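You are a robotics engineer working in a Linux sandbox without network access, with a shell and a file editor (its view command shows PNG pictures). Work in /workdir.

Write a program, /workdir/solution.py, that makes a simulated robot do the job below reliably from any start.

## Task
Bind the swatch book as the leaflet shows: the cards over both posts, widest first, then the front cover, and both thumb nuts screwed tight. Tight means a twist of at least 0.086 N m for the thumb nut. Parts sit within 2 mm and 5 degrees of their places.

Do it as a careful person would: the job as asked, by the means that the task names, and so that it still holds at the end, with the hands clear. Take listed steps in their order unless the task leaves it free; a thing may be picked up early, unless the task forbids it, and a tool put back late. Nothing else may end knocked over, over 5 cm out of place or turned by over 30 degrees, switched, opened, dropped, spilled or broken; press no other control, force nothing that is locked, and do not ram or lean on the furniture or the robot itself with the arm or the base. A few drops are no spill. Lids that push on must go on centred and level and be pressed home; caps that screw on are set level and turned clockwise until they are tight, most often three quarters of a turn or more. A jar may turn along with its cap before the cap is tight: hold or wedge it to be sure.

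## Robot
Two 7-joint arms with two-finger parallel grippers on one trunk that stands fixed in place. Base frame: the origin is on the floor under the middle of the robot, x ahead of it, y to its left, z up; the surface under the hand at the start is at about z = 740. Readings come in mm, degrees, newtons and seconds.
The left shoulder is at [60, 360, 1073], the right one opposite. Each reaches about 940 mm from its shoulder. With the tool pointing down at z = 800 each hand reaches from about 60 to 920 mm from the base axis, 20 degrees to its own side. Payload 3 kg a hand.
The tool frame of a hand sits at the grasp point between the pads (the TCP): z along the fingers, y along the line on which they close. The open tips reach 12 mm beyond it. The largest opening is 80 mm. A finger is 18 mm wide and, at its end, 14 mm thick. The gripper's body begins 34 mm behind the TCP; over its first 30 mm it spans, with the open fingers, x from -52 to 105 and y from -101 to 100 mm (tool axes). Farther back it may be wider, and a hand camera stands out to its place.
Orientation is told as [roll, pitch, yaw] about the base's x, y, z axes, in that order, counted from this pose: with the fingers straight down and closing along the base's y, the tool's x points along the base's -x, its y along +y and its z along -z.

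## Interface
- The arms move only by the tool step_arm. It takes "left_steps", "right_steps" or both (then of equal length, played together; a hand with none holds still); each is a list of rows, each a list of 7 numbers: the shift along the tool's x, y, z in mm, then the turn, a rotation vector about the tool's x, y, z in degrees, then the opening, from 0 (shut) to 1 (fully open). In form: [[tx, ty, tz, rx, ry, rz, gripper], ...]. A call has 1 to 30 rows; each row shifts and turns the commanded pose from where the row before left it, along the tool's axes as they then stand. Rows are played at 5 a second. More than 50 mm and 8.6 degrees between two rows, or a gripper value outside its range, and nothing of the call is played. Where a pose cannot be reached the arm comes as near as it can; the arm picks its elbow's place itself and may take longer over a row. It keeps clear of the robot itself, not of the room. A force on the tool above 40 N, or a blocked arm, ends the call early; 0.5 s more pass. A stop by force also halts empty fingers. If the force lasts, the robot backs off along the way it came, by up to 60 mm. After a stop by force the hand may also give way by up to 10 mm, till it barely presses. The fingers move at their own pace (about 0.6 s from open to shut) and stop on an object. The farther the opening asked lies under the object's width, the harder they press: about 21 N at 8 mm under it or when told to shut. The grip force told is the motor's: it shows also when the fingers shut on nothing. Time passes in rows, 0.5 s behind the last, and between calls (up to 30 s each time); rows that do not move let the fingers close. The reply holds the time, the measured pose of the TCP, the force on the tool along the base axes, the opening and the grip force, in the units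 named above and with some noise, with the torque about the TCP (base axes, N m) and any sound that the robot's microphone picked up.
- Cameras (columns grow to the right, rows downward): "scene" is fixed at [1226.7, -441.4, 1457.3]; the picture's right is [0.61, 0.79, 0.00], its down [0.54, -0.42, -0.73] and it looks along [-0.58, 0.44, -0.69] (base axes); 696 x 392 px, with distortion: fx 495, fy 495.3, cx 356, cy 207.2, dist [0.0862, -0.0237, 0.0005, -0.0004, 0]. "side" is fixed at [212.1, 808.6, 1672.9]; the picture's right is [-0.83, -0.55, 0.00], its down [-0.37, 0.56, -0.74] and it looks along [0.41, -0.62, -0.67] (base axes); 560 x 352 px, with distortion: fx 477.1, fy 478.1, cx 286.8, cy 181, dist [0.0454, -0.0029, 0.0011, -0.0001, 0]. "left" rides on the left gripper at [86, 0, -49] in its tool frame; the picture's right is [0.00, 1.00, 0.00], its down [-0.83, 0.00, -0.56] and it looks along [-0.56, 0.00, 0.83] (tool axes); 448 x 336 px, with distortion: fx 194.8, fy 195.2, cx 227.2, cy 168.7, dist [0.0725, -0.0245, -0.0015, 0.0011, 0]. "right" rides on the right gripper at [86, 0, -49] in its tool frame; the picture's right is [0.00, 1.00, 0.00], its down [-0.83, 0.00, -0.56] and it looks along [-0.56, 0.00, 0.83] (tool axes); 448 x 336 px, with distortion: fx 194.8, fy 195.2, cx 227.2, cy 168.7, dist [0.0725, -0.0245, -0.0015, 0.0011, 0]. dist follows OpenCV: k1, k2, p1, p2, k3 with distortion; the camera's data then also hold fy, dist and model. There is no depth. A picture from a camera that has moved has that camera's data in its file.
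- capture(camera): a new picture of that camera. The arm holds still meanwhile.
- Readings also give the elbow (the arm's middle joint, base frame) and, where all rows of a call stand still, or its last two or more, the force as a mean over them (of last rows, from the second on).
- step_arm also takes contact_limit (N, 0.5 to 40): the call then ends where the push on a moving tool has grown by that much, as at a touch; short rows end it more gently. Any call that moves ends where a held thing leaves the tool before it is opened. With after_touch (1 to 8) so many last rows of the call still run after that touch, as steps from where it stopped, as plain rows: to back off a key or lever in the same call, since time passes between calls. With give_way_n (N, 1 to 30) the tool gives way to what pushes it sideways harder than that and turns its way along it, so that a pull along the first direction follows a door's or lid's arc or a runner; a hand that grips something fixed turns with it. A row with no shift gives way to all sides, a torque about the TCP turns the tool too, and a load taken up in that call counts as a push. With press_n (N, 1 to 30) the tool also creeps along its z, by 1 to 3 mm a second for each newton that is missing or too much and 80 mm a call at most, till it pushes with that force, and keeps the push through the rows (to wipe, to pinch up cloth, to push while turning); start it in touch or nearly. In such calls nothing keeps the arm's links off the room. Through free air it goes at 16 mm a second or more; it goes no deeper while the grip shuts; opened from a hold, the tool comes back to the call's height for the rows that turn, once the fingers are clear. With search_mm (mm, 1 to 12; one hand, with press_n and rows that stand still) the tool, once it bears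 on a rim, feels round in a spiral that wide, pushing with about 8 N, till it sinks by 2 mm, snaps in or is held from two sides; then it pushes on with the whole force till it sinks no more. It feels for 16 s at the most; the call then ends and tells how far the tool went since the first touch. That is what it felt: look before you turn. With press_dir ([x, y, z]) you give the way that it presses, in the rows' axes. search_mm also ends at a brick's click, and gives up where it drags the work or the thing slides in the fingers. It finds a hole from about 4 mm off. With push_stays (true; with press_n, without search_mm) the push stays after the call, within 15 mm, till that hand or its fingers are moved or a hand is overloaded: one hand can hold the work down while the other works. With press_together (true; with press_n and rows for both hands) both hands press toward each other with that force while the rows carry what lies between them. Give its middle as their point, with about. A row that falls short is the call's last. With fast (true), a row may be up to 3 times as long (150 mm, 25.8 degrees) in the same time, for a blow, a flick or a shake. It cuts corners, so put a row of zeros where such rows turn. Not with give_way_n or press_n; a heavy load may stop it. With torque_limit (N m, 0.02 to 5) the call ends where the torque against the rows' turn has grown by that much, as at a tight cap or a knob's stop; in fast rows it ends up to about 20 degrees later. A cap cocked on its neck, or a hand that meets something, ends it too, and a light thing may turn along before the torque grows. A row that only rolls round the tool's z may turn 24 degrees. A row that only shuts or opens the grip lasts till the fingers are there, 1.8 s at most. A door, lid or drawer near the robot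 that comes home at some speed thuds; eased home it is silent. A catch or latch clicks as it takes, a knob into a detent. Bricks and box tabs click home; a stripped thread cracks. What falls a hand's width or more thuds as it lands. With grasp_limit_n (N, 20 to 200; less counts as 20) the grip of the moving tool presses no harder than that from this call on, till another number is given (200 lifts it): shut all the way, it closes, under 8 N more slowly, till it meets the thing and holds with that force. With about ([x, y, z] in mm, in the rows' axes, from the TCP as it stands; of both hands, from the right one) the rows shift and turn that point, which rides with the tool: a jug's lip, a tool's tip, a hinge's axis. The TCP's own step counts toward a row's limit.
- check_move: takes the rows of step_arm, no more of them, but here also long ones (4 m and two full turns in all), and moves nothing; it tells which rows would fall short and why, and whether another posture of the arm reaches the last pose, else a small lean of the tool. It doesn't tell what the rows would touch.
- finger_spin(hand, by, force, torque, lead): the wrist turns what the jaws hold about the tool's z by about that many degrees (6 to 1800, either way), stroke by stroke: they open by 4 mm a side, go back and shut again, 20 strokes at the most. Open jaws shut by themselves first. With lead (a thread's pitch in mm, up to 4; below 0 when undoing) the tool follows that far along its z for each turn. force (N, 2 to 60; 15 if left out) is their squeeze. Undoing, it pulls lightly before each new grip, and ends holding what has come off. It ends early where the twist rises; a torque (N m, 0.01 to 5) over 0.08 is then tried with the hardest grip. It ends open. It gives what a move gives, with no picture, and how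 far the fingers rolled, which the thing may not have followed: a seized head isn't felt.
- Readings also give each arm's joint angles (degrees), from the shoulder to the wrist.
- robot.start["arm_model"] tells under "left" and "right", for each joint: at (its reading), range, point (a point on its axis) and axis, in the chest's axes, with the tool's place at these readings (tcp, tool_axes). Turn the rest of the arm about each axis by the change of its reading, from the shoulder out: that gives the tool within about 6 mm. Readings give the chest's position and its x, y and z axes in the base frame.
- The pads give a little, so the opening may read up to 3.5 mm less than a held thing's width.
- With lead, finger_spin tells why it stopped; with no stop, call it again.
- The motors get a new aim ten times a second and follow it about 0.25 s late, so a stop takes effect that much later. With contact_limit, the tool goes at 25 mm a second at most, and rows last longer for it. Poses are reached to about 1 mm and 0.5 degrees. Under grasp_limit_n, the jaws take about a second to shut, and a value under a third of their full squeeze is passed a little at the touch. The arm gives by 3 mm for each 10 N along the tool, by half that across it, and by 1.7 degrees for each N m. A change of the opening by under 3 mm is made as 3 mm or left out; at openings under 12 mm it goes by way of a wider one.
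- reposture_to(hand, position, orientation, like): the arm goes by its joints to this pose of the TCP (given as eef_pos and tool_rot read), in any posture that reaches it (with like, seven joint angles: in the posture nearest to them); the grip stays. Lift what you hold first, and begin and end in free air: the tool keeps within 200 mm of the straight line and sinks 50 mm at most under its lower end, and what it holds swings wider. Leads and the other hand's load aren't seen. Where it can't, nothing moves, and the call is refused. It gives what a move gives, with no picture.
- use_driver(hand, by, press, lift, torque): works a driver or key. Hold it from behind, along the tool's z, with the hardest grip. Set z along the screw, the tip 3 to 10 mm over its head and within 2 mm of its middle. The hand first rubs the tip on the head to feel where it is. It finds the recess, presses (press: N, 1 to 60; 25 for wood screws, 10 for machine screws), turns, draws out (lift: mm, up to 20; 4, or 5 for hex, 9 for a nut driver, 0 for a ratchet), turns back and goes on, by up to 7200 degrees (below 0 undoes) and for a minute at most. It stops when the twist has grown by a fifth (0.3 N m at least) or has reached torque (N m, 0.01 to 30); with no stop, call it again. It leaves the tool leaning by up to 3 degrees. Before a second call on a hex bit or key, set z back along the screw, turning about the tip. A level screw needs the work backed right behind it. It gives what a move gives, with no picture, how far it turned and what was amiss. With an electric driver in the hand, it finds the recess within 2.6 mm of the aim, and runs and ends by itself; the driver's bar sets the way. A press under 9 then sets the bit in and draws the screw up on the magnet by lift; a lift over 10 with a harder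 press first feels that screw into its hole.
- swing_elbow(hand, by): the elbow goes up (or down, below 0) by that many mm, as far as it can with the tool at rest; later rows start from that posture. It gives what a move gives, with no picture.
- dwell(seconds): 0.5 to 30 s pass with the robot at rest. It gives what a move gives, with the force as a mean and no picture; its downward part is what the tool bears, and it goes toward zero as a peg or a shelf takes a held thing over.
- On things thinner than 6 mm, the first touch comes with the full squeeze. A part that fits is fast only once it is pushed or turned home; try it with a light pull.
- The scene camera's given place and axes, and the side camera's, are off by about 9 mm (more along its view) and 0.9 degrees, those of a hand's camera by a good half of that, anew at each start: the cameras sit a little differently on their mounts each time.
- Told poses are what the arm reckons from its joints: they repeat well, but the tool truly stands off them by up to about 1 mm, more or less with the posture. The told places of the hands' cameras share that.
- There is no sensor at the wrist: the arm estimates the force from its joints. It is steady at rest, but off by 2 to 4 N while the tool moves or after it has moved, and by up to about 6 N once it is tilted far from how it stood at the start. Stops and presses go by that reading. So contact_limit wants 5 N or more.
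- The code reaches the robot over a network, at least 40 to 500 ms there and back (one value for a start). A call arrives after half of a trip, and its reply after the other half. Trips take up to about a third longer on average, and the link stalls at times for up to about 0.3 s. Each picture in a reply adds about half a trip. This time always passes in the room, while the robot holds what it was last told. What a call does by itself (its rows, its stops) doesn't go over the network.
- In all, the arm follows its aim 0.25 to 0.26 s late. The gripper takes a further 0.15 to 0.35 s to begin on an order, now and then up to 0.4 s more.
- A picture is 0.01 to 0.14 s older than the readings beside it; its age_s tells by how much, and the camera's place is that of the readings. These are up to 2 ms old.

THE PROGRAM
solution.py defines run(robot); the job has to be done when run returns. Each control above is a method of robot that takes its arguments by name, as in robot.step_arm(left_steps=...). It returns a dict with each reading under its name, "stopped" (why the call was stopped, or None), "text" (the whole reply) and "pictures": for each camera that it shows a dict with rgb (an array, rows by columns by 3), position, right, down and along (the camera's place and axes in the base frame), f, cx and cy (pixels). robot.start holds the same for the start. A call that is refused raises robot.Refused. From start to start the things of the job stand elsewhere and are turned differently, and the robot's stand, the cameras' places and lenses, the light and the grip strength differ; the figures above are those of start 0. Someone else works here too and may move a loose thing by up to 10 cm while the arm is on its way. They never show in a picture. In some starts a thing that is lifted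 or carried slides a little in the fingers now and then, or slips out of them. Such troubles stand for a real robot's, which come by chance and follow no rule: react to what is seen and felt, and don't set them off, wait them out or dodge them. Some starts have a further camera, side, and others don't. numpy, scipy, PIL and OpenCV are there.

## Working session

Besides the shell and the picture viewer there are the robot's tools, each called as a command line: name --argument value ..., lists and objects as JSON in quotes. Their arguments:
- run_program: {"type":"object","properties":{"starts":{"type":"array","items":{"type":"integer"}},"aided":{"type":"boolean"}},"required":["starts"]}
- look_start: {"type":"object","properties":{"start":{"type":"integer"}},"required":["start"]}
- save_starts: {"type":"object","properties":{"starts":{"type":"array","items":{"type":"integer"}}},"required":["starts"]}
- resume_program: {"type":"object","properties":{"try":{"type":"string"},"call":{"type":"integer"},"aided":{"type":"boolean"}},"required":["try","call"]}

Start 0 reads:
t: 0.0
left_eef_pos: [630.8, 186.2, 1048.6]
left_tool_rot: [0.0, 0.0, 0.0]
left_contact_force: [0.0, 0.0, 0.0]
left_ft_torque: [0.0, 0.0, 0.0]
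left_finger_gap: 79.9
left_grasp_force: 0.1
left_joint angles: [11.4, 9.5, 5.8, 109.8, -1.1, 60.8, 17.6]
left_elbow: [188.9, 325.0, 1370.9]
right_eef_pos: [610.2, -342.1, 981.5]
right_tool_rot: [0.0, 0.0, 0.0]
right_contact_force: [0.0, 0.0, 0.0]
right_ft_torque: [0.0, 0.0, 0.0]
right_finger_gap: 79.9
right_grasp_force: 0.1
right_joint angles: [1.8, 6.6, 0.0, 124.3, 0.0, 49.1, 1.9]
right_elbow: [177.9, -356.0, 1377.2]
chest position: [-0.1, 0.2, 1072.9]
chest axes: [[1.0, -0.0004, 0.0], [0.0004, 1.0, 0.0], [0.0, 0.0, 1.0]]
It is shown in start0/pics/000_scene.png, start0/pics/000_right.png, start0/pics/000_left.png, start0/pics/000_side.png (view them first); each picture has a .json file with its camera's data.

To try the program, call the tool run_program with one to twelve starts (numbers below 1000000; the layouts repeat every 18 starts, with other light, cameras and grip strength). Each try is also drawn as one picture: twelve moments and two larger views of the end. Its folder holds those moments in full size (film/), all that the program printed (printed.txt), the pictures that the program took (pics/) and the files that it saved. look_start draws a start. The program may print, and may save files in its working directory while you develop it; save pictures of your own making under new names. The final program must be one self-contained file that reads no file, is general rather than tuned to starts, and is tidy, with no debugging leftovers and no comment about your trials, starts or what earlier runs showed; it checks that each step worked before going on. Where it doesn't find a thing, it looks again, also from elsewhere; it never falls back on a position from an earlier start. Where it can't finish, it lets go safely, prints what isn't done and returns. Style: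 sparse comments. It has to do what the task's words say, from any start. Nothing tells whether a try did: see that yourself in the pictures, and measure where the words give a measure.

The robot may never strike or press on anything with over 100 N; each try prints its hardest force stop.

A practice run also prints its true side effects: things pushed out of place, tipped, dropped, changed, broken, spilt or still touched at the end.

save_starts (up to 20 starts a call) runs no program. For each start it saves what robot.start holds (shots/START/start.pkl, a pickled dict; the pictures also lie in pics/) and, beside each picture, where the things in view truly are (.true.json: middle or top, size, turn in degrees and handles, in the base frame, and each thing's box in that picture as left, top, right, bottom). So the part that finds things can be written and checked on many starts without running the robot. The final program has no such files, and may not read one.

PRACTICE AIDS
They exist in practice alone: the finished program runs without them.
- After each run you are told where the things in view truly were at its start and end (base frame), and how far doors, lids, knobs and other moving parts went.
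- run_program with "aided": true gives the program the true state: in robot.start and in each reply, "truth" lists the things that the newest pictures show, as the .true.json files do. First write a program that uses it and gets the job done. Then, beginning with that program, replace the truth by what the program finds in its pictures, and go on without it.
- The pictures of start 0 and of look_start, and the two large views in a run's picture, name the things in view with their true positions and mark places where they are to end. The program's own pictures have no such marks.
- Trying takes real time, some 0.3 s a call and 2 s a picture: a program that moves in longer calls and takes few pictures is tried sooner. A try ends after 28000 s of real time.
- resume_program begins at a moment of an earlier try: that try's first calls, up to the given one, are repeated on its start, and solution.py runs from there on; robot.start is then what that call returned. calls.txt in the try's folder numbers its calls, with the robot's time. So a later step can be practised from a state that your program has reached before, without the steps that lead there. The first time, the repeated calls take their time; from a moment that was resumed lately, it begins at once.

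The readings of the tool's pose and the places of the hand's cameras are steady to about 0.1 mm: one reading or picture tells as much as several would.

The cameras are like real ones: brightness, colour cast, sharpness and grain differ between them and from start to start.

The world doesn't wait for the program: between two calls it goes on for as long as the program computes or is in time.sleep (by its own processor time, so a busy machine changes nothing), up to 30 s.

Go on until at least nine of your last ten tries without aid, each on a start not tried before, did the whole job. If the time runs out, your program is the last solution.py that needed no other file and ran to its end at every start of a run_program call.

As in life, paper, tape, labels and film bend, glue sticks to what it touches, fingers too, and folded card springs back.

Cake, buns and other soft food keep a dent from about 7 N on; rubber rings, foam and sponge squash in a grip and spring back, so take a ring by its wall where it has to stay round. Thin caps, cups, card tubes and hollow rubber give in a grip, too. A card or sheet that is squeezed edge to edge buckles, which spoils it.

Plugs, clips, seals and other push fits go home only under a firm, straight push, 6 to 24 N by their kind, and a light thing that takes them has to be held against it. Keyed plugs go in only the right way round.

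```bash
cd /workdir; ls -laR . | head -50; cat start0/pics/*.json; nproc; free -g; python3 -c "import cv2, numpy, scipy; print(cv2.__version__, numpy.__version__, scipy.__version__)"
```

```text
.:
total 16
drwxr-xr-x  4 agent agent 4096 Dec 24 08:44 .
drwxr-xr-x 22 root  root  4096 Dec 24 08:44 ..
drwxr-xr-x  2 agent agent 4096 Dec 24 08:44 pics
drwxr-xr-x  3 agent agent 4096 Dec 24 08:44 start0

./pics:
total 8
drwxr-xr-x 2 agent agent 4096 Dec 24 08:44 .
drwxr-xr-x 4 agent agent 4096 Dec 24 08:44 ..

./start0:
total 12
drwxr-xr-x 3 agent agent 4096 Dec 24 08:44 .
drwxr-xr-x 4 agent agent 4096 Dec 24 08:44 ..
drwxr-xr-x 2 agent agent 4096 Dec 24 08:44 pics

./start0/pics:
total 1124
drwxr-xr-x 2 agent agent   4096 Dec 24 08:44 .
drwxr-xr-x 3 agent agent   4096 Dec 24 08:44 ..
-rw-r--r-- 1 agent agent    269 Jan  1  1970 000_left.json
-rw-r--r-- 1 agent agent 226700 Jan  1  1970 000_left.png
-rw-r--r-- 1 agent agent    269 Jan  1  1970 000_right.json
-rw-r--r-- 1 agent agent 210873 Jan  1  1970 000_right.png
-rw-r--r-- 1 agent agent    274 Jan  1  1970 000_scene.json
-rw-r--r-- 1 agent agent 396917 Jan  1  1970 000_scene.png
-rw-r--r-- 1 agent agent    276 Jan  1  1970 000_side.json
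-rw-r--r-- 1 agent agent 284614 Jan  1  1970 000_side.png
{"position": [543.8, 186.4, 1098.0], "right": [0.002, 1.0, 0.0002], "down": [0.8258, -0.0017, 0.564], "along": [0.564, -0.0009, -0.8258], "f": 194.8, "cx": 227.2, "cy": 168.7, "fy": 195.2, "dist": [0.0725, -0.0245, -0.0015, 0.0011, 0], "model": "radial", "age_s": 0.02}{"position": [524.2, -342.5, 1030.3], "right": [0.0017, 1.0, -0.0], "down": [0.826, -0.0014, 0.5637], "along": [0.5637, -0.001, -0.826], "f": 194.8, "cx": 227.2, "cy": 168.7, "fy": 195.2, "dist": [0.0725, -0.0245, -0.0015, 0.0011, 0], "model": "radial", "age_s": 0.044}{"position": [1226.7, -441.4, 1457.3], "right": [0.61, 0.7924, 0.0], "down": [0.5448, -0.4195, -0.7261], "along": [-0.5753, 0.4429, -0.6876], "f": 495.0, "cx": 356.0, "cy": 207.2, "fy": 495.3, "dist": [0.0862, -0.0237, 0.0005, -0.0004, 0], "model": "radial", "age_s": 0.074}{"position": [212.1, 808.6, 1672.9], "right": [-0.8346, -0.5509, 0.0], "down": [-0.3709, 0.5619, -0.7394], "along": [0.4073, -0.6171, -0.6733], "f": 477.1, "cx": 286.8, "cy": 181.0, "fy": 478.1, "dist": [0.0454, -0.0029, 0.0011, -0.0001, 0], "model": "radial", "age_s": 0.109}2
               total        used        free      shared  buff/cache   available
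Mem:               3           0           3           0           0           3
Swap:              0           0           0
4.12.0 2.3.5 1.16.1
```

View /workdir/start0/pics/000_scene.png

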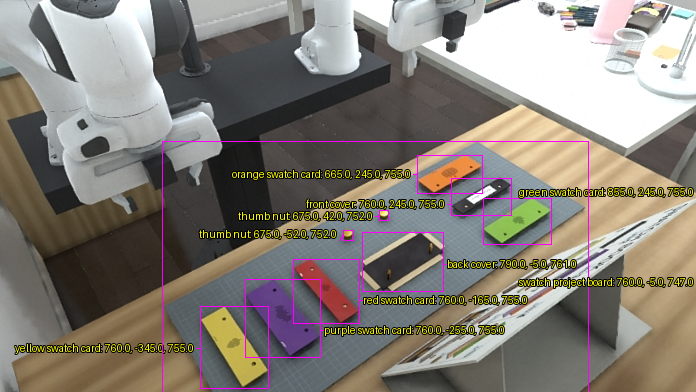

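View /workdir/start0/pics/000_right.png

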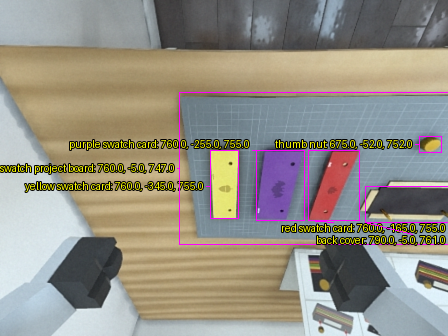

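View /workdir/start0/pics/000_left.png

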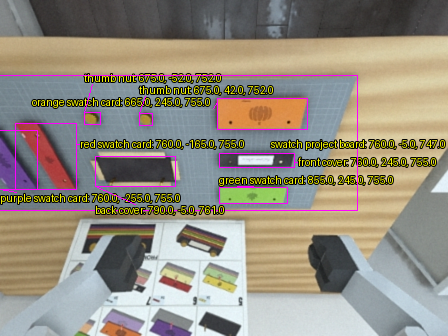

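View /workdir/start0/pics/000_side.png

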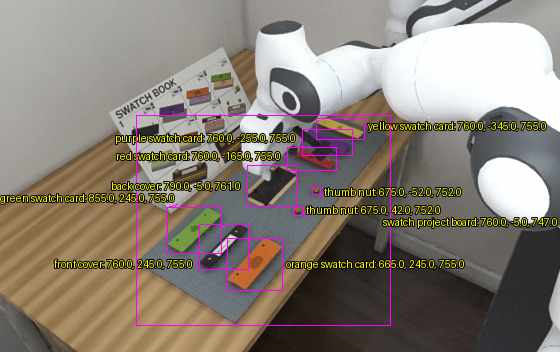

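save_starts --starts '[0,1,2,3,4,5,6,7,8,9,10,11,12,13,14,15,16,17]'

```text
shots/0: start.pkl, pics/000_scene.true.json, pics/000_right.true.json, pics/000_left.true.json, pics/000_side.true.json
shots/1: start.pkl, pics/000_scene.true.json, pics/000_right.true.json, pics/000_left.true.json, pics/000_side.true.json
shots/2: start.pkl, pics/000_scene.true.json, pics/000_right.true.json, pics/000_left.true.json, pics/000_side.true.json
shots/3: start.pkl, pics/000_scene.true.json, pics/000_right.true.json, pics/000_left.true.json, pics/000_side.true.json
shots/4: start.pkl, pics/000_scene.true.json, pics/000_right.true.json, pics/000_left.true.json, pics/000_side.true.json
shots/5: start.pkl, pics/000_scene.true.json, pics/000_right.true.json, pics/000_left.true.json, pics/000_side.true.json
shots/6: start.pkl, pics/000_scene.true.json, pics/000_right.true.json, pics/000_left.true.json, pics/000_side.true.json
shots/7: start.pkl, pics/000_scene.true.json, pics/000_right.true.json, pics/000_left.true.json, pics/000_side.true.json
shots/8: start.pkl, pics/000_scene.true.json, pics/000_right.true.json, pics/000_left.true.json, pics/000_side.true.json
shots/9: start.pkl, pics/000_scene.true.json, pics/000_right.true.json, pics/000_left.true.json, pics/000_side.true.json
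shots/10: start.pkl, pics/000_scene.true.json, pics/000_right.true.json, pics/000_left.true.json, pics/000_side.true.json
shots/11: start.pkl, pics/000_scene.true.json, pics/000_right.true.json, pics/000_left.true.json, pics/000_side.true.json
shots/12: start.pkl, pics/000_scene.true.json, pics/000_right.true.json, pics/000_left.true.json, pics/000_side.true.json
shots/13: start.pkl, pics/000_scene.true.json, pics/000_right.true.json, pics/000_left.true.json, pics/000_side.true.json
shots/14: start.pkl, pics/000_scene.true.json, pics/000_right.true.json, pics/000_left.true.json, pics/000_side.true.json
shots/15: start.pkl, pics/000_scene.true.json, pics/000_right.true.json, pics/000_left.true.json, pics/000_side.true.json
shots/16: start.pkl, pics/000_scene.true.json, pics/000_right.true.json, pics/000_left.true.json, pics/000_side.true.json
shots/17: start.pkl, pics/000_scene.true.json, pics/000_right.true.json, pics/000_left.true.json, pics/000_side.true.json
```

```bash
cd /workdir; ls shots/0 shots/0/pics; cat shots/0/pics/000_scene.true.json; python3 -c "
import pickle
s=pickle.load(open('shots/0/start.pkl','rb'))
for k,v in s.items():
    if k=='pictures':
        for c,p in v.items(): print(c,{a:(b.shape if a=='rgb' else b) for a,b in p.items()})
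    else: print(k,v)
"
```

```text
shots/0:
pics
start.pkl

shots/0/pics:
000_left.json
000_left.png
000_left.true.json
000_right.json
000_right.png
000_right.true.json
000_scene.json
000_scene.png
000_scene.true.json
000_side.json
000_side.png
000_side.true.json
{"time_s": 0.0, "things": [{"name": "purple swatch card", "centre": [760.0, -255.0, 755.0], "size": [150.0, 58.0, 3.0], "yaw": 0.0, "tilt": 0, "foot_top_z": [754.0, 757.0], "box": [245, 279, 320, 357]}, {"name": "orange swatch card", "centre": [665.0, 245.0, 755.0], "size": [150.0, 53.0, 3.0], "yaw": -90.0, "tilt": 0, "foot_top_z": [754.0, 757.0], "box": [417, 155, 482, 193]}, {"name": "green swatch card", "centre": [855.0, 245.0, 755.0], "size": [150.0, 48.0, 3.0], "yaw": -90.0, "tilt": 0, "foot_top_z": [754.0, 757.0], "box": [483, 198, 551, 244]}, {"name": "yellow swatch card", "centre": [760.0, -345.0, 755.0], "size": [150.0, 43.0, 3.0], "yaw": 0.0, "tilt": 0, "foot_top_z": [754.0, 757.0], "box": [200, 306, 268, 388]}, {"name": "red swatch card", "centre": [760.0, -165.0, 755.0], "size": [150.0, 38.0, 3.0], "yaw": 0.0, "tilt": 0, "foot_top_z": [754.0, 757.0], "box": [293, 259, 359, 323]}, {"name": "front cover", "centre": [760.0, 245.0, 755.0], "size": [150.0, 32.0, 3.0], "yaw": -90.0, "tilt": 0, "foot_top_z": [754.0, 757.0], "box": [451, 178, 511, 215]}, {"name": "thumb nut", "centre": [675.0, 42.0, 752.0], "size": [20.0, 20.0, 12.0], "yaw": -90.0, "tilt": 0, "foot_top_z": [746.0, 758.0], "box": [379, 210, 388, 220]}, {"name": "thumb nut", "centre": [675.0, -52.0, 752.0], "size": [20.0, 20.0, 12.0], "yaw": -90.0, "tilt": 0, "foot_top_z": [746.0, 758.0], "box": [343, 230, 353, 240]}, {"name": "swatch project board", "centre": [760.0, -5.0, 747.0], "size": [800.0, 300.0, 14.0], "yaw": -90.0, "tilt": 0, "foot_top_z":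 [740.0, 754.0], "box": [162, 141, 588, 418]}, {"name": "back cover", "centre": [790.0, -5.0, 761.0], "size": [150.0, 64.0, 30.0], "yaw": -90.0, "tilt": 0, "foot_top_z": [746.0, 776.0], "box": [362, 232, 443, 291]}]}stopped None
text t: 0.0
left_eef_pos: [630.8, 186.2, 1048.6]
left_tool_rot: [0.0, 0.0, 0.0]
left_contact_force: [0.0, 0.0, 0.0]
left_ft_torque: [0.0, 0.0, 0.0]
left_finger_gap: 79.9
left_grasp_force: 0.1
left_joint angles: [11.4, 9.5, 5.8, 109.8, -1.1, 60.8, 17.6]
left_elbow: [188.9, 325.0, 1370.9]
right_eef_pos: [610.2, -342.1, 981.5]
right_tool_rot: [0.0, 0.0, 0.0]
right_contact_force: [0.0, 0.0, 0.0]
right_ft_torque: [0.0, 0.0, 0.0]
right_finger_gap: 79.9
right_grasp_force: 0.1
right_joint angles: [1.8, 6.6, 0.0, 124.3, 0.0, 49.1, 1.9]
right_elbow: [177.9, -356.0, 1377.2]
chest position: [-0.1, 0.2, 1072.9]
chest axes: [[1.0, -0.0004, 0.0], [0.0004, 1.0, 0.0], [0.0, 0.0, 1.0]]
t 0.0
left_eef_pos [630.8, 186.2, 1048.6]
left_tool_rot [0.0, 0.0, 0.0]
left_contact_force [0.0, 0.0, 0.0]
left_ft_torque [0.0, 0.0, 0.0]
left_finger_gap 79.9
left_grasp_force 0.1
left_joint angles [11.4, 9.5, 5.8, 109.8, -1.1, 60.8, 17.6]
left_elbow [188.9, 325.0, 1370.9]
right_eef_pos [610.2, -342.1, 981.5]
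right_tool_rot [0.0, 0.0, 0.0]
right_contact_force [0.0, 0.0, 0.0]
right_ft_torque [0.0, 0.0, 0.0]
right_finger_gap 79.9
right_grasp_force 0.1
right_joint angles [1.8, 6.6, 0.0, 124.3, 0.0, 49.1, 1.9]
right_elbow [177.9, -356.0, 1377.2]
chest position [-0.1, 0.2, 1072.9]
chest axes [[1.0, -0.0004, 0.0], [0.0004, 1.0, 0.0], [0.0, 0.0, 1.0]]
scene {'position': array([1226.7, -441.4, 1457.3]), 'right': array([0.61  , 0.7924, 0.    ]), 'down': array([ 0.5448, -0.4195, -0.7261]), 'along': array([-0.5753,  0.4429, -0.6876]), 'f': 495.0, 'cx': 356.0, 'cy': 207.2, 'fy': 495.3, 'dist': array([ 0.0862, -0.0237,  0.0005, -0.0004,  0.    ]), 'model': 'radial', 'age_s': 0.074, 'rgb': (392, 696, 3)}
right {'position': array([ 524.2, -342.5, 1030.3]), 'right': array([ 0.0017,  1.    , -0.    ]), 'down': array([ 0.826 , -0.0014,  0.5637]), 'along': array([ 0.5637, -0.001 , -0.826 ]), 'f': 194.8, 'cx': 227.2, 'cy': 168.7, 'fy': 195.2, 'dist': array([ 0.0725, -0.0245, -0.0015,  0.0011,  0.    ]), 'model': 'radial', 'age_s': 0.044, 'rgb': (336, 448, 3)}
left {'position': array([ 543.8,  186.4, 1098. ]), 'right': array([2.e-03, 1.e+00, 2.e-04]), 'down': array([ 0.8258, -0.0017,  0.564 ]), 'along': array([ 0.564 , -0.0009, -0.8258]), 'f': 194.8, 'cx': 227.2, 'cy': 168.7, 'fy': 195.2, 'dist': array([ 0.0725, -0.0245, -0.0015,  0.0011,  0.    ]), 'model': 'radial', 'age_s': 0.02, 'rgb': (336, 448, 3)}
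side {'position': array([ 212.1,  808.6, 1672.9]), 'right': array([-0.8346, -0.5509,  0.    ]), 'down': array([-0.3709,  0.5619, -0.7394]), 'along': array([ 0.4073, -0.6171, -0.6733]), 'f': 477.1, 'cx': 286.8, 'cy': 181.0, 'fy': 478.1, 'dist': array([ 0.0454, -0.0029,  0.0011, -0.0001,  0.    ]), 'model': 'radial', 'age_s': 0.109, 'rgb': (352, 560, 3)}
arm_model {'left': {'at': [11.41, 9.46, 5.78, 109.82, -1.08, 60.77, 17.63], 'range': [[-164.0, 164.0], [-99.0, 99.0], [-164.0, 164.0], [6.0, 174.0], [-164.0, 164.0], [-33.0, 179.0], [-209.0, 119.0]], 'point': [[60.0, 360.0, 0.0], [60.0, 360.0, 0.0], [110.9, 349.7, 311.7], [188.6, 325.6, 298.2], [546.8, 213.3, 182.7], [546.8, 213.3, 182.7], [630.7, 186.6, 75.7]], 'axis': [[0.0, 0.0, -1.0], [0.1978, 0.9803, 0.0], [-0.161, 0.0325, -0.9864], [0.2942, 0.9556, -0.0166], [-0.8317, 0.2645, 0.4882], [0.303, 0.953, 0.0], [-0.0001, 0.0001, 1.0]], 'slides': [False, False, False, False, False, False, False], 'tcp': [630.7, 186.6, -24.3], 'tool_axes': [[-1.0, 0.0002, -0.0001], [0.0002, 1.0, -0.0001], [0.0001, -0.0001, -1.0]]}, 'right': {'at': [1.85, 6.62, 0.05, 124.26, -0.03, 49.12, 1.91], 'range': [[-164.0, 164.0], [-99.0, 99.0], [-164.0, 164.0], [6.0, 174.0], [-164.0, 164.0], [-33.0, 179.0], [-209.0, 119.0]], 'point': [[60.0, -360.0, 0.0], [60.0, -360.0, 0.0], [96.4, -358.8, 313.9], [178.3, -356.1, 304.4], [522.4, -344.7, 115.4], [522.4, -344.7, 115.4], [610.4, -341.8, 8.4]], 'axis': [[0.0, 0.0, 1.0], [-0.0322, 0.9995, 0.0], [0.1152, 0.0037, 0.9933], [-0.033, 0.9995, 0.0001], [0.7557, 0.025, -0.6545], [-0.0334, 0.9994, -0.0003], [-0.0001, -0.0003, -1.0]], 'slides': [False, False, False, False, False, False, False], 'tcp': [610.4, -341.9, -91.6], 'tool_axes': [[-1.0, -0.0001, 0.0001], [-0.0001, 1.0, -0.0003], [-0.0001, -0.0003, -1.0]]}}
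```

```bash
cd /workdir; cat > /tmp/a.py <<'E'
import pickle, json, glob, numpy as np, cv2
ims=[]
for i in range(18):
    s=pickle.load(open(f'shots/{i}/start.pkl','rb'))
    print('---',i,s['left_eef_pos'],s['right_eef_pos'],s['chest position'],list(s['pictures']), s['pictures']['scene']['position'], s['pictures']['scene']['rgb'].shape, s['pictures']['left']['f'])
    seen={}
    for f in glob.glob(f'shots/{i}/pics/*.true.json'):
        for t in json.load(open(f))['things']:
            seen[(t['name'],tuple(t['centre']))]=t
    for k,t in sorted(seen.items(),key=lambda kv:-kv[1]['size'][1]): print('  ',t['name'],t['centre'],t['size'],t['yaw'],t['foot_top_z'])
    ims.append(cv2.resize(s['pictures']['scene']['rgb'],(696,392)))
for k in range(2):
    g=np.vstack([np.hstack(ims[9*k+3*r:9*k+3*r+3]) for r in range(3)])
    cv2.imwrite(f'/tmp/sc{k}.png',g[...,::-1])
E
python3 /tmp/a.py
```

```text
--- 0 [630.8, 186.2, 1048.6] [610.2, -342.1, 981.5] [-0.1, 0.2, 1072.9] ['scene', 'right', 'left', 'side'] [1226.7 -441.4 1457.3] (392, 696, 3) 194.8
   swatch project board [760.0, -5.0, 747.0] [800.0, 300.0, 14.0] -90.0 [740.0, 754.0]
   back cover [790.0, -5.0, 761.0] [150.0, 64.0, 30.0] -90.0 [746.0, 776.0]
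   purple swatch card [760.0, -255.0, 755.0] [150.0, 58.0, 3.0] 0.0 [754.0, 757.0]
   orange swatch card [665.0, 245.0, 755.0] [150.0, 53.0, 3.0] -90.0 [754.0, 757.0]
   green swatch card [855.0, 245.0, 755.0] [150.0, 48.0, 3.0] -90.0 [754.0, 757.0]
   yellow swatch card [760.0, -345.0, 755.0] [150.0, 43.0, 3.0] 0.0 [754.0, 757.0]
   red swatch card [760.0, -165.0, 755.0] [150.0, 38.0, 3.0] 0.0 [754.0, 757.0]
   front cover [760.0, 245.0, 755.0] [150.0, 32.0, 3.0] -90.0 [754.0, 757.0]
   thumb nut [675.0, 42.0, 752.0] [20.0, 20.0, 12.0] -90.0 [746.0, 758.0]
   thumb nut [675.0, -52.0, 752.0] [20.0, 20.0, 12.0] -90.0 [746.0, 758.0]
--- 1 [605.5, 298.3, 1006.4] [641.9, -171.9, 1057.0] [-0.0, -0.1, 1072.9] ['scene', 'right', 'left', 'side'] [1188.2  956.5 1597.5] (392, 696, 3) 194.8
   swatch project board [760.0, 95.0, 747.0] [800.0, 300.0, 14.0] -90.0 [740.0, 754.0]
   back cover [790.0, 95.0, 761.0] [150.0, 64.0, 30.0] -90.0 [746.0, 776.0]
   purple swatch card [760.0, -155.0, 755.0] [150.0, 58.0, 3.0] 0.0 [754.0, 757.0]
   orange swatch card [665.0, 345.0, 755.0] [150.0, 53.0, 3.0] -90.0 [754.0, 757.0]
   green swatch card [855.0, 345.0, 755.0] [150.0, 48.0, 3.0] -90.0 [754.0, 757.0]
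   yellow swatch card [760.0, -245.0, 755.0] [150.0, 43.0, 3.0] 0.0 [754.0, 757.0]
   red swatch card [760.0, -65.0, 755.0] [150.0, 38.0, 3.0] 0.0 [754.0, 757.0]
   front cover [760.0, 345.0, 755.0] [150.0, 32.0, 3.0] -90.0 [754.0, 757.0]
   thumb nut [667.0, 128.0, 752.0] [20.0, 20.0, 12.0] 95.0 [746.0, 758.0]
   thumb nut [664.0, 49.0, 752.0] [20.0, 20.0, 12.0] 69.0 [746.0, 758.0]
--- 2 [620.5, 150.0, 1021.7] [444.9, -308.6, 1069.6] [0.0, -0.2, 1073.1] ['scene', 'right', 'left', 'side'] [1189.9 -484.3 1484.3] (392, 696, 3) 194.8
   swatch project board [710.0, -105.0, 747.0] [800.0, 300.0, 14.0] -90.0 [740.0, 754.0]
   back cover [740.0, -105.0, 761.0] [150.0, 64.0, 30.0] -90.0 [746.0, 776.0]
   purple swatch card [710.0, -355.0, 755.0] [150.0, 58.0, 3.0] 0.0 [754.0, 757.0]
   orange swatch card [615.0, 145.0, 755.0] [150.0, 53.0, 3.0] -90.0 [754.0, 757.0]
   green swatch card [805.0, 145.0, 755.0] [150.0, 48.0, 3.0] -90.0 [754.0, 757.0]
   yellow swatch card [710.0, -445.0, 755.0] [150.0, 43.0, 3.0] 0.0 [754.0, 757.0]
   red swatch card [710.0, -265.0, 755.0] [150.0, 38.0, 3.0] 0.0 [754.0, 757.0]
   front cover [710.0, 145.0, 755.0] [150.0, 32.0, 3.0] -90.0 [754.0, 757.0]
   thumb nut [625.0, -58.0, 752.0] [20.0, 20.0, 12.0] -90.0 [746.0, 758.0]
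   thumb nut [612.0, -128.0, 752.0] [20.0, 20.0, 12.0] 70.0 [746.0, 758.0]
--- 3 [580.7, 276.3, 998.2] [516.3, -251.1, 1023.4] [-0.1, 0.0, 1073.0] ['scene', 'right', 'left', 'side'] [ 689.8  664.9 1446.3] (392, 696, 3) 194.8
   swatch project board [710.0, -5.0, 747.0] [800.0, 300.0, 14.0] -90.0 [740.0, 754.0]
   back cover [740.0, -5.0, 761.0] [150.0, 64.0, 30.0] -90.0 [746.0, 776.0]
   purple swatch card [710.0, -255.0, 755.0] [150.0, 58.0, 3.0] 0.0 [754.0, 757.0]
   orange swatch card [615.0, 245.0, 755.0] [150.0, 53.0, 3.0] -90.0 [754.0, 757.0]
   green swatch card [805.0, 245.0, 755.0] [150.0, 48.0, 3.0] -90.0 [754.0, 757.0]
   yellow swatch card [710.0, -345.0, 755.0] [150.0, 43.0, 3.0] 0.0 [754.0, 757.0]
   red swatch card [710.0, -165.0, 755.0] [150.0, 38.0, 3.0] 0.0 [754.0, 757.0]
   front cover [710.0, 245.0, 755.0] [150.0, 32.0, 3.0] -90.0 [754.0, 757.0]
   thumb nut [625.0, 42.0, 752.0] [20.0, 20.0, 12.0] -90.0 [746.0, 758.0]
   thumb nut [616.0, -31.0, 752.0] [20.0, 20.0, 12.0] -131.0 [746.0, 758.0]
--- 4 [572.2, 184.2, 1080.5] [611.0, -274.6, 1084.2] [-0.1, 0.0, 1072.9] ['scene', 'right', 'left', 'side'] [1152.4 -438.2 1483.4] (392, 696, 3) 194.8
   swatch project board [710.0, -5.0, 747.0] [800.0, 300.0, 14.0] -90.0 [740.0, 754.0]
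   back cover [740.0, -5.0, 761.0] [150.0, 64.0, 30.0] -90.0 [746.0, 776.0]
   purple swatch card [710.0, -255.0, 755.0] [150.0, 58.0, 3.0] 0.0 [754.0, 757.0]
   orange swatch card [615.0, 245.0, 755.0] [150.0, 53.0, 3.0] -90.0 [754.0, 757.0]
   green swatch card [805.0, 245.0, 755.0] [150.0, 48.0, 3.0] -90.0 [754.0, 757.0]
   yellow swatch card [710.0, -345.0, 755.0] [150.0, 43.0, 3.0] 0.0 [754.0, 757.0]
   red swatch card [710.0, -165.0, 755.0] [150.0, 38.0, 3.0] 0.0 [754.0, 757.0]
   front cover [710.0, 245.0, 755.0] [150.0, 32.0, 3.0] -90.0 [754.0, 757.0]
   thumb nut [625.0, 42.0, 752.0] [20.0, 20.0, 12.0] -90.0 [746.0, 758.0]
   thumb nut [638.0, -42.0, 752.0] [20.0, 20.0, 12.0] 125.0 [746.0, 758.0]
--- 5 [521.2, 280.8, 994.3] [513.0, -259.9, 1030.2] [-0.1, 0.1, 1073.0] ['scene', 'right', 'left', 'side'] [1125.2  551.2 1412.8] (392, 696, 3) 194.8
   swatch project board [710.0, 45.0, 747.0] [800.0, 300.0, 14.0] -90.0 [740.0, 754.0]
   back cover [740.0, 45.0, 761.0] [150.0, 64.0, 30.0] -90.0 [746.0, 776.0]
   purple swatch card [710.0, -205.0, 755.0] [150.0, 58.0, 3.0] 0.0 [754.0, 757.0]
   orange swatch card [615.0, 295.0, 755.0] [150.0, 53.0, 3.0] -90.0 [754.0, 757.0]
   green swatch card [805.0, 295.0, 755.0] [150.0, 48.0, 3.0] -90.0 [754.0, 757.0]
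   yellow swatch card [710.0, -295.0, 755.0] [150.0, 43.0, 3.0] 0.0 [754.0, 757.0]
   red swatch card [710.0, -115.0, 755.0] [150.0, 38.0, 3.0] 0.0 [754.0, 757.0]
   front cover [710.0, 295.0, 755.0] [150.0, 32.0, 3.0] -90.0 [754.0, 757.0]
   thumb nut [644.0, 94.0, 752.0] [20.0, 20.0, 12.0] 60.0 [746.0, 758.0]
   thumb nut [633.0, 11.0, 752.0] [20.0, 20.0, 12.0] -152.0 [746.0, 758.0]
--- 6 [633.7, 213.8, 1060.8] [595.8, -330.4, 998.9] [-0.1, 0.1, 1073.0] ['scene', 'right', 'left', 'side'] [   5.8  796.9 1554.3] (392, 696, 3) 194.8
   swatch project board [710.0, -5.0, 747.0] [800.0, 300.0, 14.0] -90.0 [740.0, 754.0]
   back cover [740.0, -5.0, 761.0] [150.0, 64.0, 30.0] -90.0 [746.0, 776.0]
   purple swatch card [710.0, -255.0, 755.0] [150.0, 58.0, 3.0] 0.0 [754.0, 757.0]
   orange swatch card [615.0, 245.0, 755.0] [150.0, 53.0, 3.0] -90.0 [754.0, 757.0]
   green swatch card [805.0, 245.0, 755.0] [150.0, 48.0, 3.0] -90.0 [754.0, 757.0]
   yellow swatch card [710.0, -345.0, 755.0] [150.0, 43.0, 3.0] 0.0 [754.0, 757.0]
   red swatch card [710.0, -165.0, 755.0] [150.0, 38.0, 3.0] 0.0 [754.0, 757.0]
   front cover [710.0, 245.0, 755.0] [150.0, 32.0, 3.0] -90.0 [754.0, 757.0]
   thumb nut [613.0, 26.0, 752.0] [20.0, 20.0, 12.0] 146.0 [746.0, 758.0]
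   thumb nut [616.0, -71.0, 752.0] [20.0, 20.0, 12.0] -117.0 [746.0, 758.0]
--- 7 [463.6, 275.2, 1074.6] [660.4, -229.7, 992.3] [-0.1, -0.1, 1073.2] ['scene', 'right', 'left', 'side'] [ 421.5  735.9 1447.4] (392, 696, 3) 194.8
   swatch project board [710.0, 95.0, 747.0] [800.0, 300.0, 14.0] -90.0 [740.0, 754.0]
   back cover [740.0, 95.0, 761.0] [150.0, 64.0, 30.0] -90.0 [746.0, 776.0]
   purple swatch card [710.0, -155.0, 755.0] [150.0, 58.0, 3.0] 0.0 [754.0, 757.0]
   orange swatch card [615.0, 345.0, 755.0] [150.0, 53.0, 3.0] -90.0 [754.0, 757.0]
   green swatch card [805.0, 345.0, 755.0] [150.0, 48.0, 3.0] -90.0 [754.0, 757.0]
   yellow swatch card [710.0, -245.0, 755.0] [150.0, 43.0, 3.0] 0.0 [754.0, 757.0]
   red swatch card [710.0, -65.0, 755.0] [150.0, 38.0, 3.0] 0.0 [754.0, 757.0]
   front cover [710.0, 345.0, 755.0] [150.0, 32.0, 3.0] -90.0 [754.0, 757.0]
   thumb nut [625.0, 142.0, 752.0] [20.0, 20.0, 12.0] -90.0 [746.0, 758.0]
   thumb nut [608.0, 56.0, 752.0] [20.0, 20.0, 12.0] -13.0 [746.0, 758.0]
--- 8 [481.7, 318.5, 1020.5] [524.6, -107.9, 1030.2] [-0.0, -0.1, 1073.2] ['scene', 'right', 'left', 'side'] [ 477.7  652.3 1526.3] (392, 696, 3) 194.8
   swatch project board [760.0, 95.0, 747.0] [800.0, 300.0, 14.0] -90.0 [740.0, 754.0]
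   back cover [790.0, 95.0, 761.0] [150.0, 64.0, 30.0] -90.0 [746.0, 776.0]
   purple swatch card [760.0, -155.0, 755.0] [150.0, 58.0, 3.0] 0.0 [754.0, 757.0]
   orange swatch card [665.0, 345.0, 755.0] [150.0, 53.0, 3.0] -90.0 [754.0, 757.0]
   green swatch card [855.0, 345.0, 755.0] [150.0, 48.0, 3.0] -90.0 [754.0, 757.0]
   yellow swatch card [760.0, -245.0, 755.0] [150.0, 43.0, 3.0] 0.0 [754.0, 757.0]
   red swatch card [760.0, -65.0, 755.0] [150.0, 38.0, 3.0] 0.0 [754.0, 757.0]
   front cover [760.0, 345.0, 755.0] [150.0, 32.0, 3.0] -90.0 [754.0, 757.0]
   thumb nut [682.0, 162.0, 752.0] [20.0, 20.0, 12.0] 132.0 [746.0, 758.0]
   thumb nut [675.0, 48.0, 752.0] [20.0, 20.0, 12.0] -90.0 [746.0, 758.0]
--- 9 [548.8, 188.6, 1006.3] [540.7, -369.1, 1035.4] [-0.0, -0.1, 1072.9] ['scene', 'right', 'left', 'side'] [ 598.7  574.8 1483.7] (392, 696, 3) 194.8
   swatch project board [760.0, -55.0, 747.0] [800.0, 300.0, 14.0] -90.0 [740.0, 754.0]
   back cover [790.0, -55.0, 761.0] [150.0, 64.0, 30.0] -90.0 [746.0, 776.0]
   purple swatch card [760.0, -305.0, 755.0] [150.0, 58.0, 3.0] 0.0 [754.0, 757.0]
   orange swatch card [665.0, 195.0, 755.0] [150.0, 53.0, 3.0] -90.0 [754.0, 757.0]
   green swatch card [855.0, 195.0, 755.0] [150.0, 48.0, 3.0] -90.0 [754.0, 757.0]
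   yellow swatch card [760.0, -395.0, 755.0] [150.0, 43.0, 3.0] 0.0 [754.0, 757.0]
   red swatch card [760.0, -215.0, 755.0] [150.0, 38.0, 3.0] 0.0 [754.0, 757.0]
   front cover [760.0, 195.0, 755.0] [150.0, 32.0, 3.0] -90.0 [754.0, 757.0]
   thumb nut [675.0, -8.0, 752.0] [20.0, 20.0, 12.0] -90.0 [746.0, 758.0]
   thumb nut [678.0, -71.0, 752.0] [20.0, 20.0, 12.0] 41.0 [746.0, 758.0]
--- 10 [571.8, 174.8, 1053.5] [537.4, -289.0, 1073.7] [-0.1, 0.1, 1073.0] ['scene', 'right', 'left', 'side'] [1117.8  116.2 1631.1] (392, 696, 3) 194.8
   swatch project board [710.0, -5.0, 747.0] [800.0, 300.0, 14.0] -90.0 [740.0, 754.0]
   back cover [740.0, -5.0, 761.0] [150.0, 64.0, 30.0] -90.0 [746.0, 776.0]
   purple swatch card [710.0, -255.0, 755.0] [150.0, 58.0, 3.0] 0.0 [754.0, 757.0]
   orange swatch card [615.0, 245.0, 755.0] [150.0, 53.0, 3.0] -90.0 [754.0, 757.0]
   green swatch card [805.0, 245.0, 755.0] [150.0, 48.0, 3.0] -90.0 [754.0, 757.0]
   yellow swatch card [710.0, -345.0, 755.0] [150.0, 43.0, 3.0] 0.0 [754.0, 757.0]
   red swatch card [710.0, -165.0, 755.0] [150.0, 38.0, 3.0] 0.0 [754.0, 757.0]
   front cover [710.0, 245.0, 755.0] [150.0, 32.0, 3.0] -90.0 [754.0, 757.0]
   thumb nut [625.0, 42.0, 752.0] [20.0, 20.0, 12.0] -90.0 [746.0, 758.0]
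   thumb nut [642.0, -28.0, 752.0] [20.0, 20.0, 12.0] -70.0 [746.0, 758.0]
--- 11 [550.9, 206.4, 1030.1] [452.6, -255.2, 1062.4] [0.1, -0.0, 1073.0] ['scene', 'right', 'left', 'side'] [ 476.5  623.8 1450.9] (392, 696, 3) 194.8
   swatch project board [760.0, -5.0, 747.0] [800.0, 300.0, 14.0] -90.0 [740.0, 754.0]
   back cover [790.0, -5.0, 761.0] [150.0, 64.0, 30.0] -90.0 [746.0, 776.0]
   purple swatch card [760.0, -255.0, 755.0] [150.0, 58.0, 3.0] 0.0 [754.0, 757.0]
   orange swatch card [665.0, 245.0, 755.0] [150.0, 53.0, 3.0] -90.0 [754.0, 757.0]
   green swatch card [855.0, 245.0, 755.0] [150.0, 48.0, 3.0] -90.0 [754.0, 757.0]
   yellow swatch card [760.0, -345.0, 755.0] [150.0, 43.0, 3.0] 0.0 [754.0, 757.0]
   red swatch card [760.0, -165.0, 755.0] [150.0, 38.0, 3.0] 0.0 [754.0, 757.0]
   front cover [760.0, 245.0, 755.0] [150.0, 32.0, 3.0] -90.0 [754.0, 757.0]
   thumb nut [675.0, 42.0, 752.0] [20.0, 20.0, 12.0] -90.0 [746.0, 758.0]
   thumb nut [677.0, -34.0, 752.0] [20.0, 20.0, 12.0] -105.0 [746.0, 758.0]
--- 12 [494.1, 224.7, 1029.6] [619.6, -229.4, 1051.1] [0.1, 0.0, 1072.8] ['scene', 'right', 'left', 'side'] [ 457.7  709.9 1346.6] (392, 696, 3) 194.8
   swatch project board [710.0, -5.0, 747.0] [800.0, 300.0, 14.0] -90.0 [740.0, 754.0]
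   back cover [740.0, -5.0, 761.0] [150.0, 64.0, 30.0] -90.0 [746.0, 776.0]
   purple swatch card [710.0, -255.0, 755.0] [150.0, 58.0, 3.0] 0.0 [754.0, 757.0]
   orange swatch card [615.0, 245.0, 755.0] [150.0, 53.0, 3.0] -90.0 [754.0, 757.0]
   green swatch card [805.0, 245.0, 755.0] [150.0, 48.0, 3.0] -90.0 [754.0, 757.0]
   yellow swatch card [710.0, -345.0, 755.0] [150.0, 43.0, 3.0] 0.0 [754.0, 757.0]
   red swatch card [710.0, -165.0, 755.0] [150.0, 38.0, 3.0] 0.0 [754.0, 757.0]
   front cover [710.0, 245.0, 755.0] [150.0, 32.0, 3.0] -90.0 [754.0, 757.0]
   thumb nut [625.0, 42.0, 752.0] [20.0, 20.0, 12.0] -90.0 [746.0, 758.0]
   thumb nut [625.0, -52.0, 752.0] [20.0, 20.0, 12.0] -90.0 [746.0, 758.0]
--- 13 [525.2, 259.2, 1011.4] [533.8, -264.0, 1045.1] [-0.0, -0.2, 1072.6] ['scene', 'right', 'left', 'side'] [ 556.6  589.5 1518.2] (392, 696, 3) 194.8
   swatch project board [710.0, -5.0, 747.0] [800.0, 300.0, 14.0] -90.0 [740.0, 754.0]
   back cover [740.0, -5.0, 761.0] [150.0, 64.0, 30.0] -90.0 [746.0, 776.0]
   purple swatch card [710.0, -255.0, 755.0] [150.0, 58.0, 3.0] 0.0 [754.0, 757.0]
   orange swatch card [615.0, 245.0, 755.0] [150.0, 53.0, 3.0] -90.0 [754.0, 757.0]
   green swatch card [805.0, 245.0, 755.0] [150.0, 48.0, 3.0] -90.0 [754.0, 757.0]
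   yellow swatch card [710.0, -345.0, 755.0] [150.0, 43.0, 3.0] 0.0 [754.0, 757.0]
   red swatch card [710.0, -165.0, 755.0] [150.0, 38.0, 3.0] 0.0 [754.0, 757.0]
   front cover [710.0, 245.0, 755.0] [150.0, 32.0, 3.0] -90.0 [754.0, 757.0]
   thumb nut [625.0, 42.0, 752.0] [20.0, 20.0, 12.0] -90.0 [746.0, 758.0]
   thumb nut [632.0, -29.0, 752.0] [20.0, 20.0, 12.0] 131.0 [746.0, 758.0]
--- 14 [455.0, 276.9, 1023.5] [674.1, -162.0, 1036.4] [-0.1, 0.0, 1072.9] ['scene', 'right', 'left', 'side'] [ 349.6  703.8 1410.1] (392, 696, 3) 194.8
   swatch project board [760.0, 95.0, 747.0] [800.0, 300.0, 14.0] -90.0 [740.0, 754.0]
   back cover [790.0, 95.0, 761.0] [150.0, 64.0, 30.0] -90.0 [746.0, 776.0]
   purple swatch card [760.0, -155.0, 755.0] [150.0, 58.0, 3.0] 0.0 [754.0, 757.0]
   orange swatch card [665.0, 345.0, 755.0] [150.0, 53.0, 3.0] -90.0 [754.0, 757.0]
   green swatch card [855.0, 345.0, 755.0] [150.0, 48.0, 3.0] -90.0 [754.0, 757.0]
   yellow swatch card [760.0, -245.0, 755.0] [150.0, 43.0, 3.0] 0.0 [754.0, 757.0]
   red swatch card [760.0, -65.0, 755.0] [150.0, 38.0, 3.0] 0.0 [754.0, 757.0]
   front cover [760.0, 345.0, 755.0] [150.0, 32.0, 3.0] -90.0 [754.0, 757.0]
   thumb nut [671.0, 125.0, 752.0] [20.0, 20.0, 12.0] -122.0 [746.0, 758.0]
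   thumb nut [683.0, 62.0, 752.0] [20.0, 20.0, 12.0] -16.0 [746.0, 758.0]
--- 15 [564.5, 255.9, 1047.9] [517.6, -217.7, 1020.7] [-0.2, -0.2, 1073.2] ['scene', 'right', 'left', 'side'] [1170.3  558.  1343.6] (392, 696, 3) 194.8
   swatch project board [760.0, -5.0, 747.0] [800.0, 300.0, 14.0] -90.0 [740.0, 754.0]
   back cover [790.0, -5.0, 761.0] [150.0, 64.0, 30.0] -90.0 [746.0, 776.0]
   purple swatch card [760.0, -255.0, 755.0] [150.0, 58.0, 3.0] 0.0 [754.0, 757.0]
   orange swatch card [665.0, 245.0, 755.0] [150.0, 53.0, 3.0] -90.0 [754.0, 757.0]
   green swatch card [855.0, 245.0, 755.0] [150.0, 48.0, 3.0] -90.0 [754.0, 757.0]
   yellow swatch card [760.0, -345.0, 755.0] [150.0, 43.0, 3.0] 0.0 [754.0, 757.0]
   red swatch card [760.0, -165.0, 755.0] [150.0, 38.0, 3.0] 0.0 [754.0, 757.0]
   front cover [760.0, 245.0, 755.0] [150.0, 32.0, 3.0] -90.0 [754.0, 757.0]
   thumb nut [675.0, 42.0, 752.0] [20.0, 20.0, 12.0] -90.0 [746.0, 758.0]
   thumb nut [675.0, -52.0, 752.0] [20.0, 20.0, 12.0] -90.0 [746.0, 758.0]
--- 16 [571.4, 238.6, 1009.6] [532.2, -173.8, 1073.2] [0.1, -0.0, 1073.0] ['scene', 'right', 'left', 'side'] [ 170.   611.5 1356.1] (392, 696, 3) 194.8
   swatch project board [710.0, 45.0, 747.0] [800.0, 300.0, 14.0] -90.0 [740.0, 754.0]
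   back cover [740.0, 45.0, 761.0] [150.0, 64.0, 30.0] -90.0 [746.0, 776.0]
   purple swatch card [710.0, -205.0, 755.0] [150.0, 58.0, 3.0] 0.0 [754.0, 757.0]
   orange swatch card [615.0, 295.0, 755.0] [150.0, 53.0, 3.0] -90.0 [754.0, 757.0]
   green swatch card [805.0, 295.0, 755.0] [150.0, 48.0, 3.0] -90.0 [754.0, 757.0]
   yellow swatch card [710.0, -295.0, 755.0] [150.0, 43.0, 3.0] 0.0 [754.0, 757.0]
   red swatch card [710.0, -115.0, 755.0] [150.0, 38.0, 3.0] 0.0 [754.0, 757.0]
   front cover [710.0, 295.0, 755.0] [150.0, 32.0, 3.0] -90.0 [754.0, 757.0]
   thumb nut [625.0, 92.0, 752.0] [20.0, 20.0, 12.0] -90.0 [746.0, 758.0]
   thumb nut [625.0, -2.0, 752.0] [20.0, 20.0, 12.0] -90.0 [746.0, 758.0]
--- 17 [587.2, 176.5, 1056.9] [490.6, -205.3, 1051.6] [0.1, 0.0, 1072.9] ['scene', 'right', 'left', 'side'] [ 945.9  525.6 1517.2] (392, 696, 3) 194.8
   swatch project board [710.0, -5.0, 747.0] [800.0, 300.0, 14.0] -90.0 [740.0, 754.0]
   back cover [740.0, -5.0, 761.0] [150.0, 64.0, 30.0] -90.0 [746.0, 776.0]
   purple swatch card [710.0, -255.0, 755.0] [150.0, 58.0, 3.0] 0.0 [754.0, 757.0]
   orange swatch card [615.0, 245.0, 755.0] [150.0, 53.0, 3.0] -90.0 [754.0, 757.0]
   green swatch card [805.0, 245.0, 755.0] [150.0, 48.0, 3.0] -90.0 [754.0, 757.0]
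   yellow swatch card [710.0, -345.0, 755.0] [150.0, 43.0, 3.0] 0.0 [754.0, 757.0]
   red swatch card [710.0, -165.0, 755.0] [150.0, 38.0, 3.0] 0.0 [754.0, 757.0]
   front cover [710.0, 245.0, 755.0] [150.0, 32.0, 3.0] -90.0 [754.0, 757.0]
   thumb nut [632.0, 50.0, 752.0] [20.0, 20.0, 12.0] -36.0 [746.0, 758.0]
   thumb nut [641.0, -26.0, 752.0] [20.0, 20.0, 12.0] -70.0 [746.0, 758.0]
```

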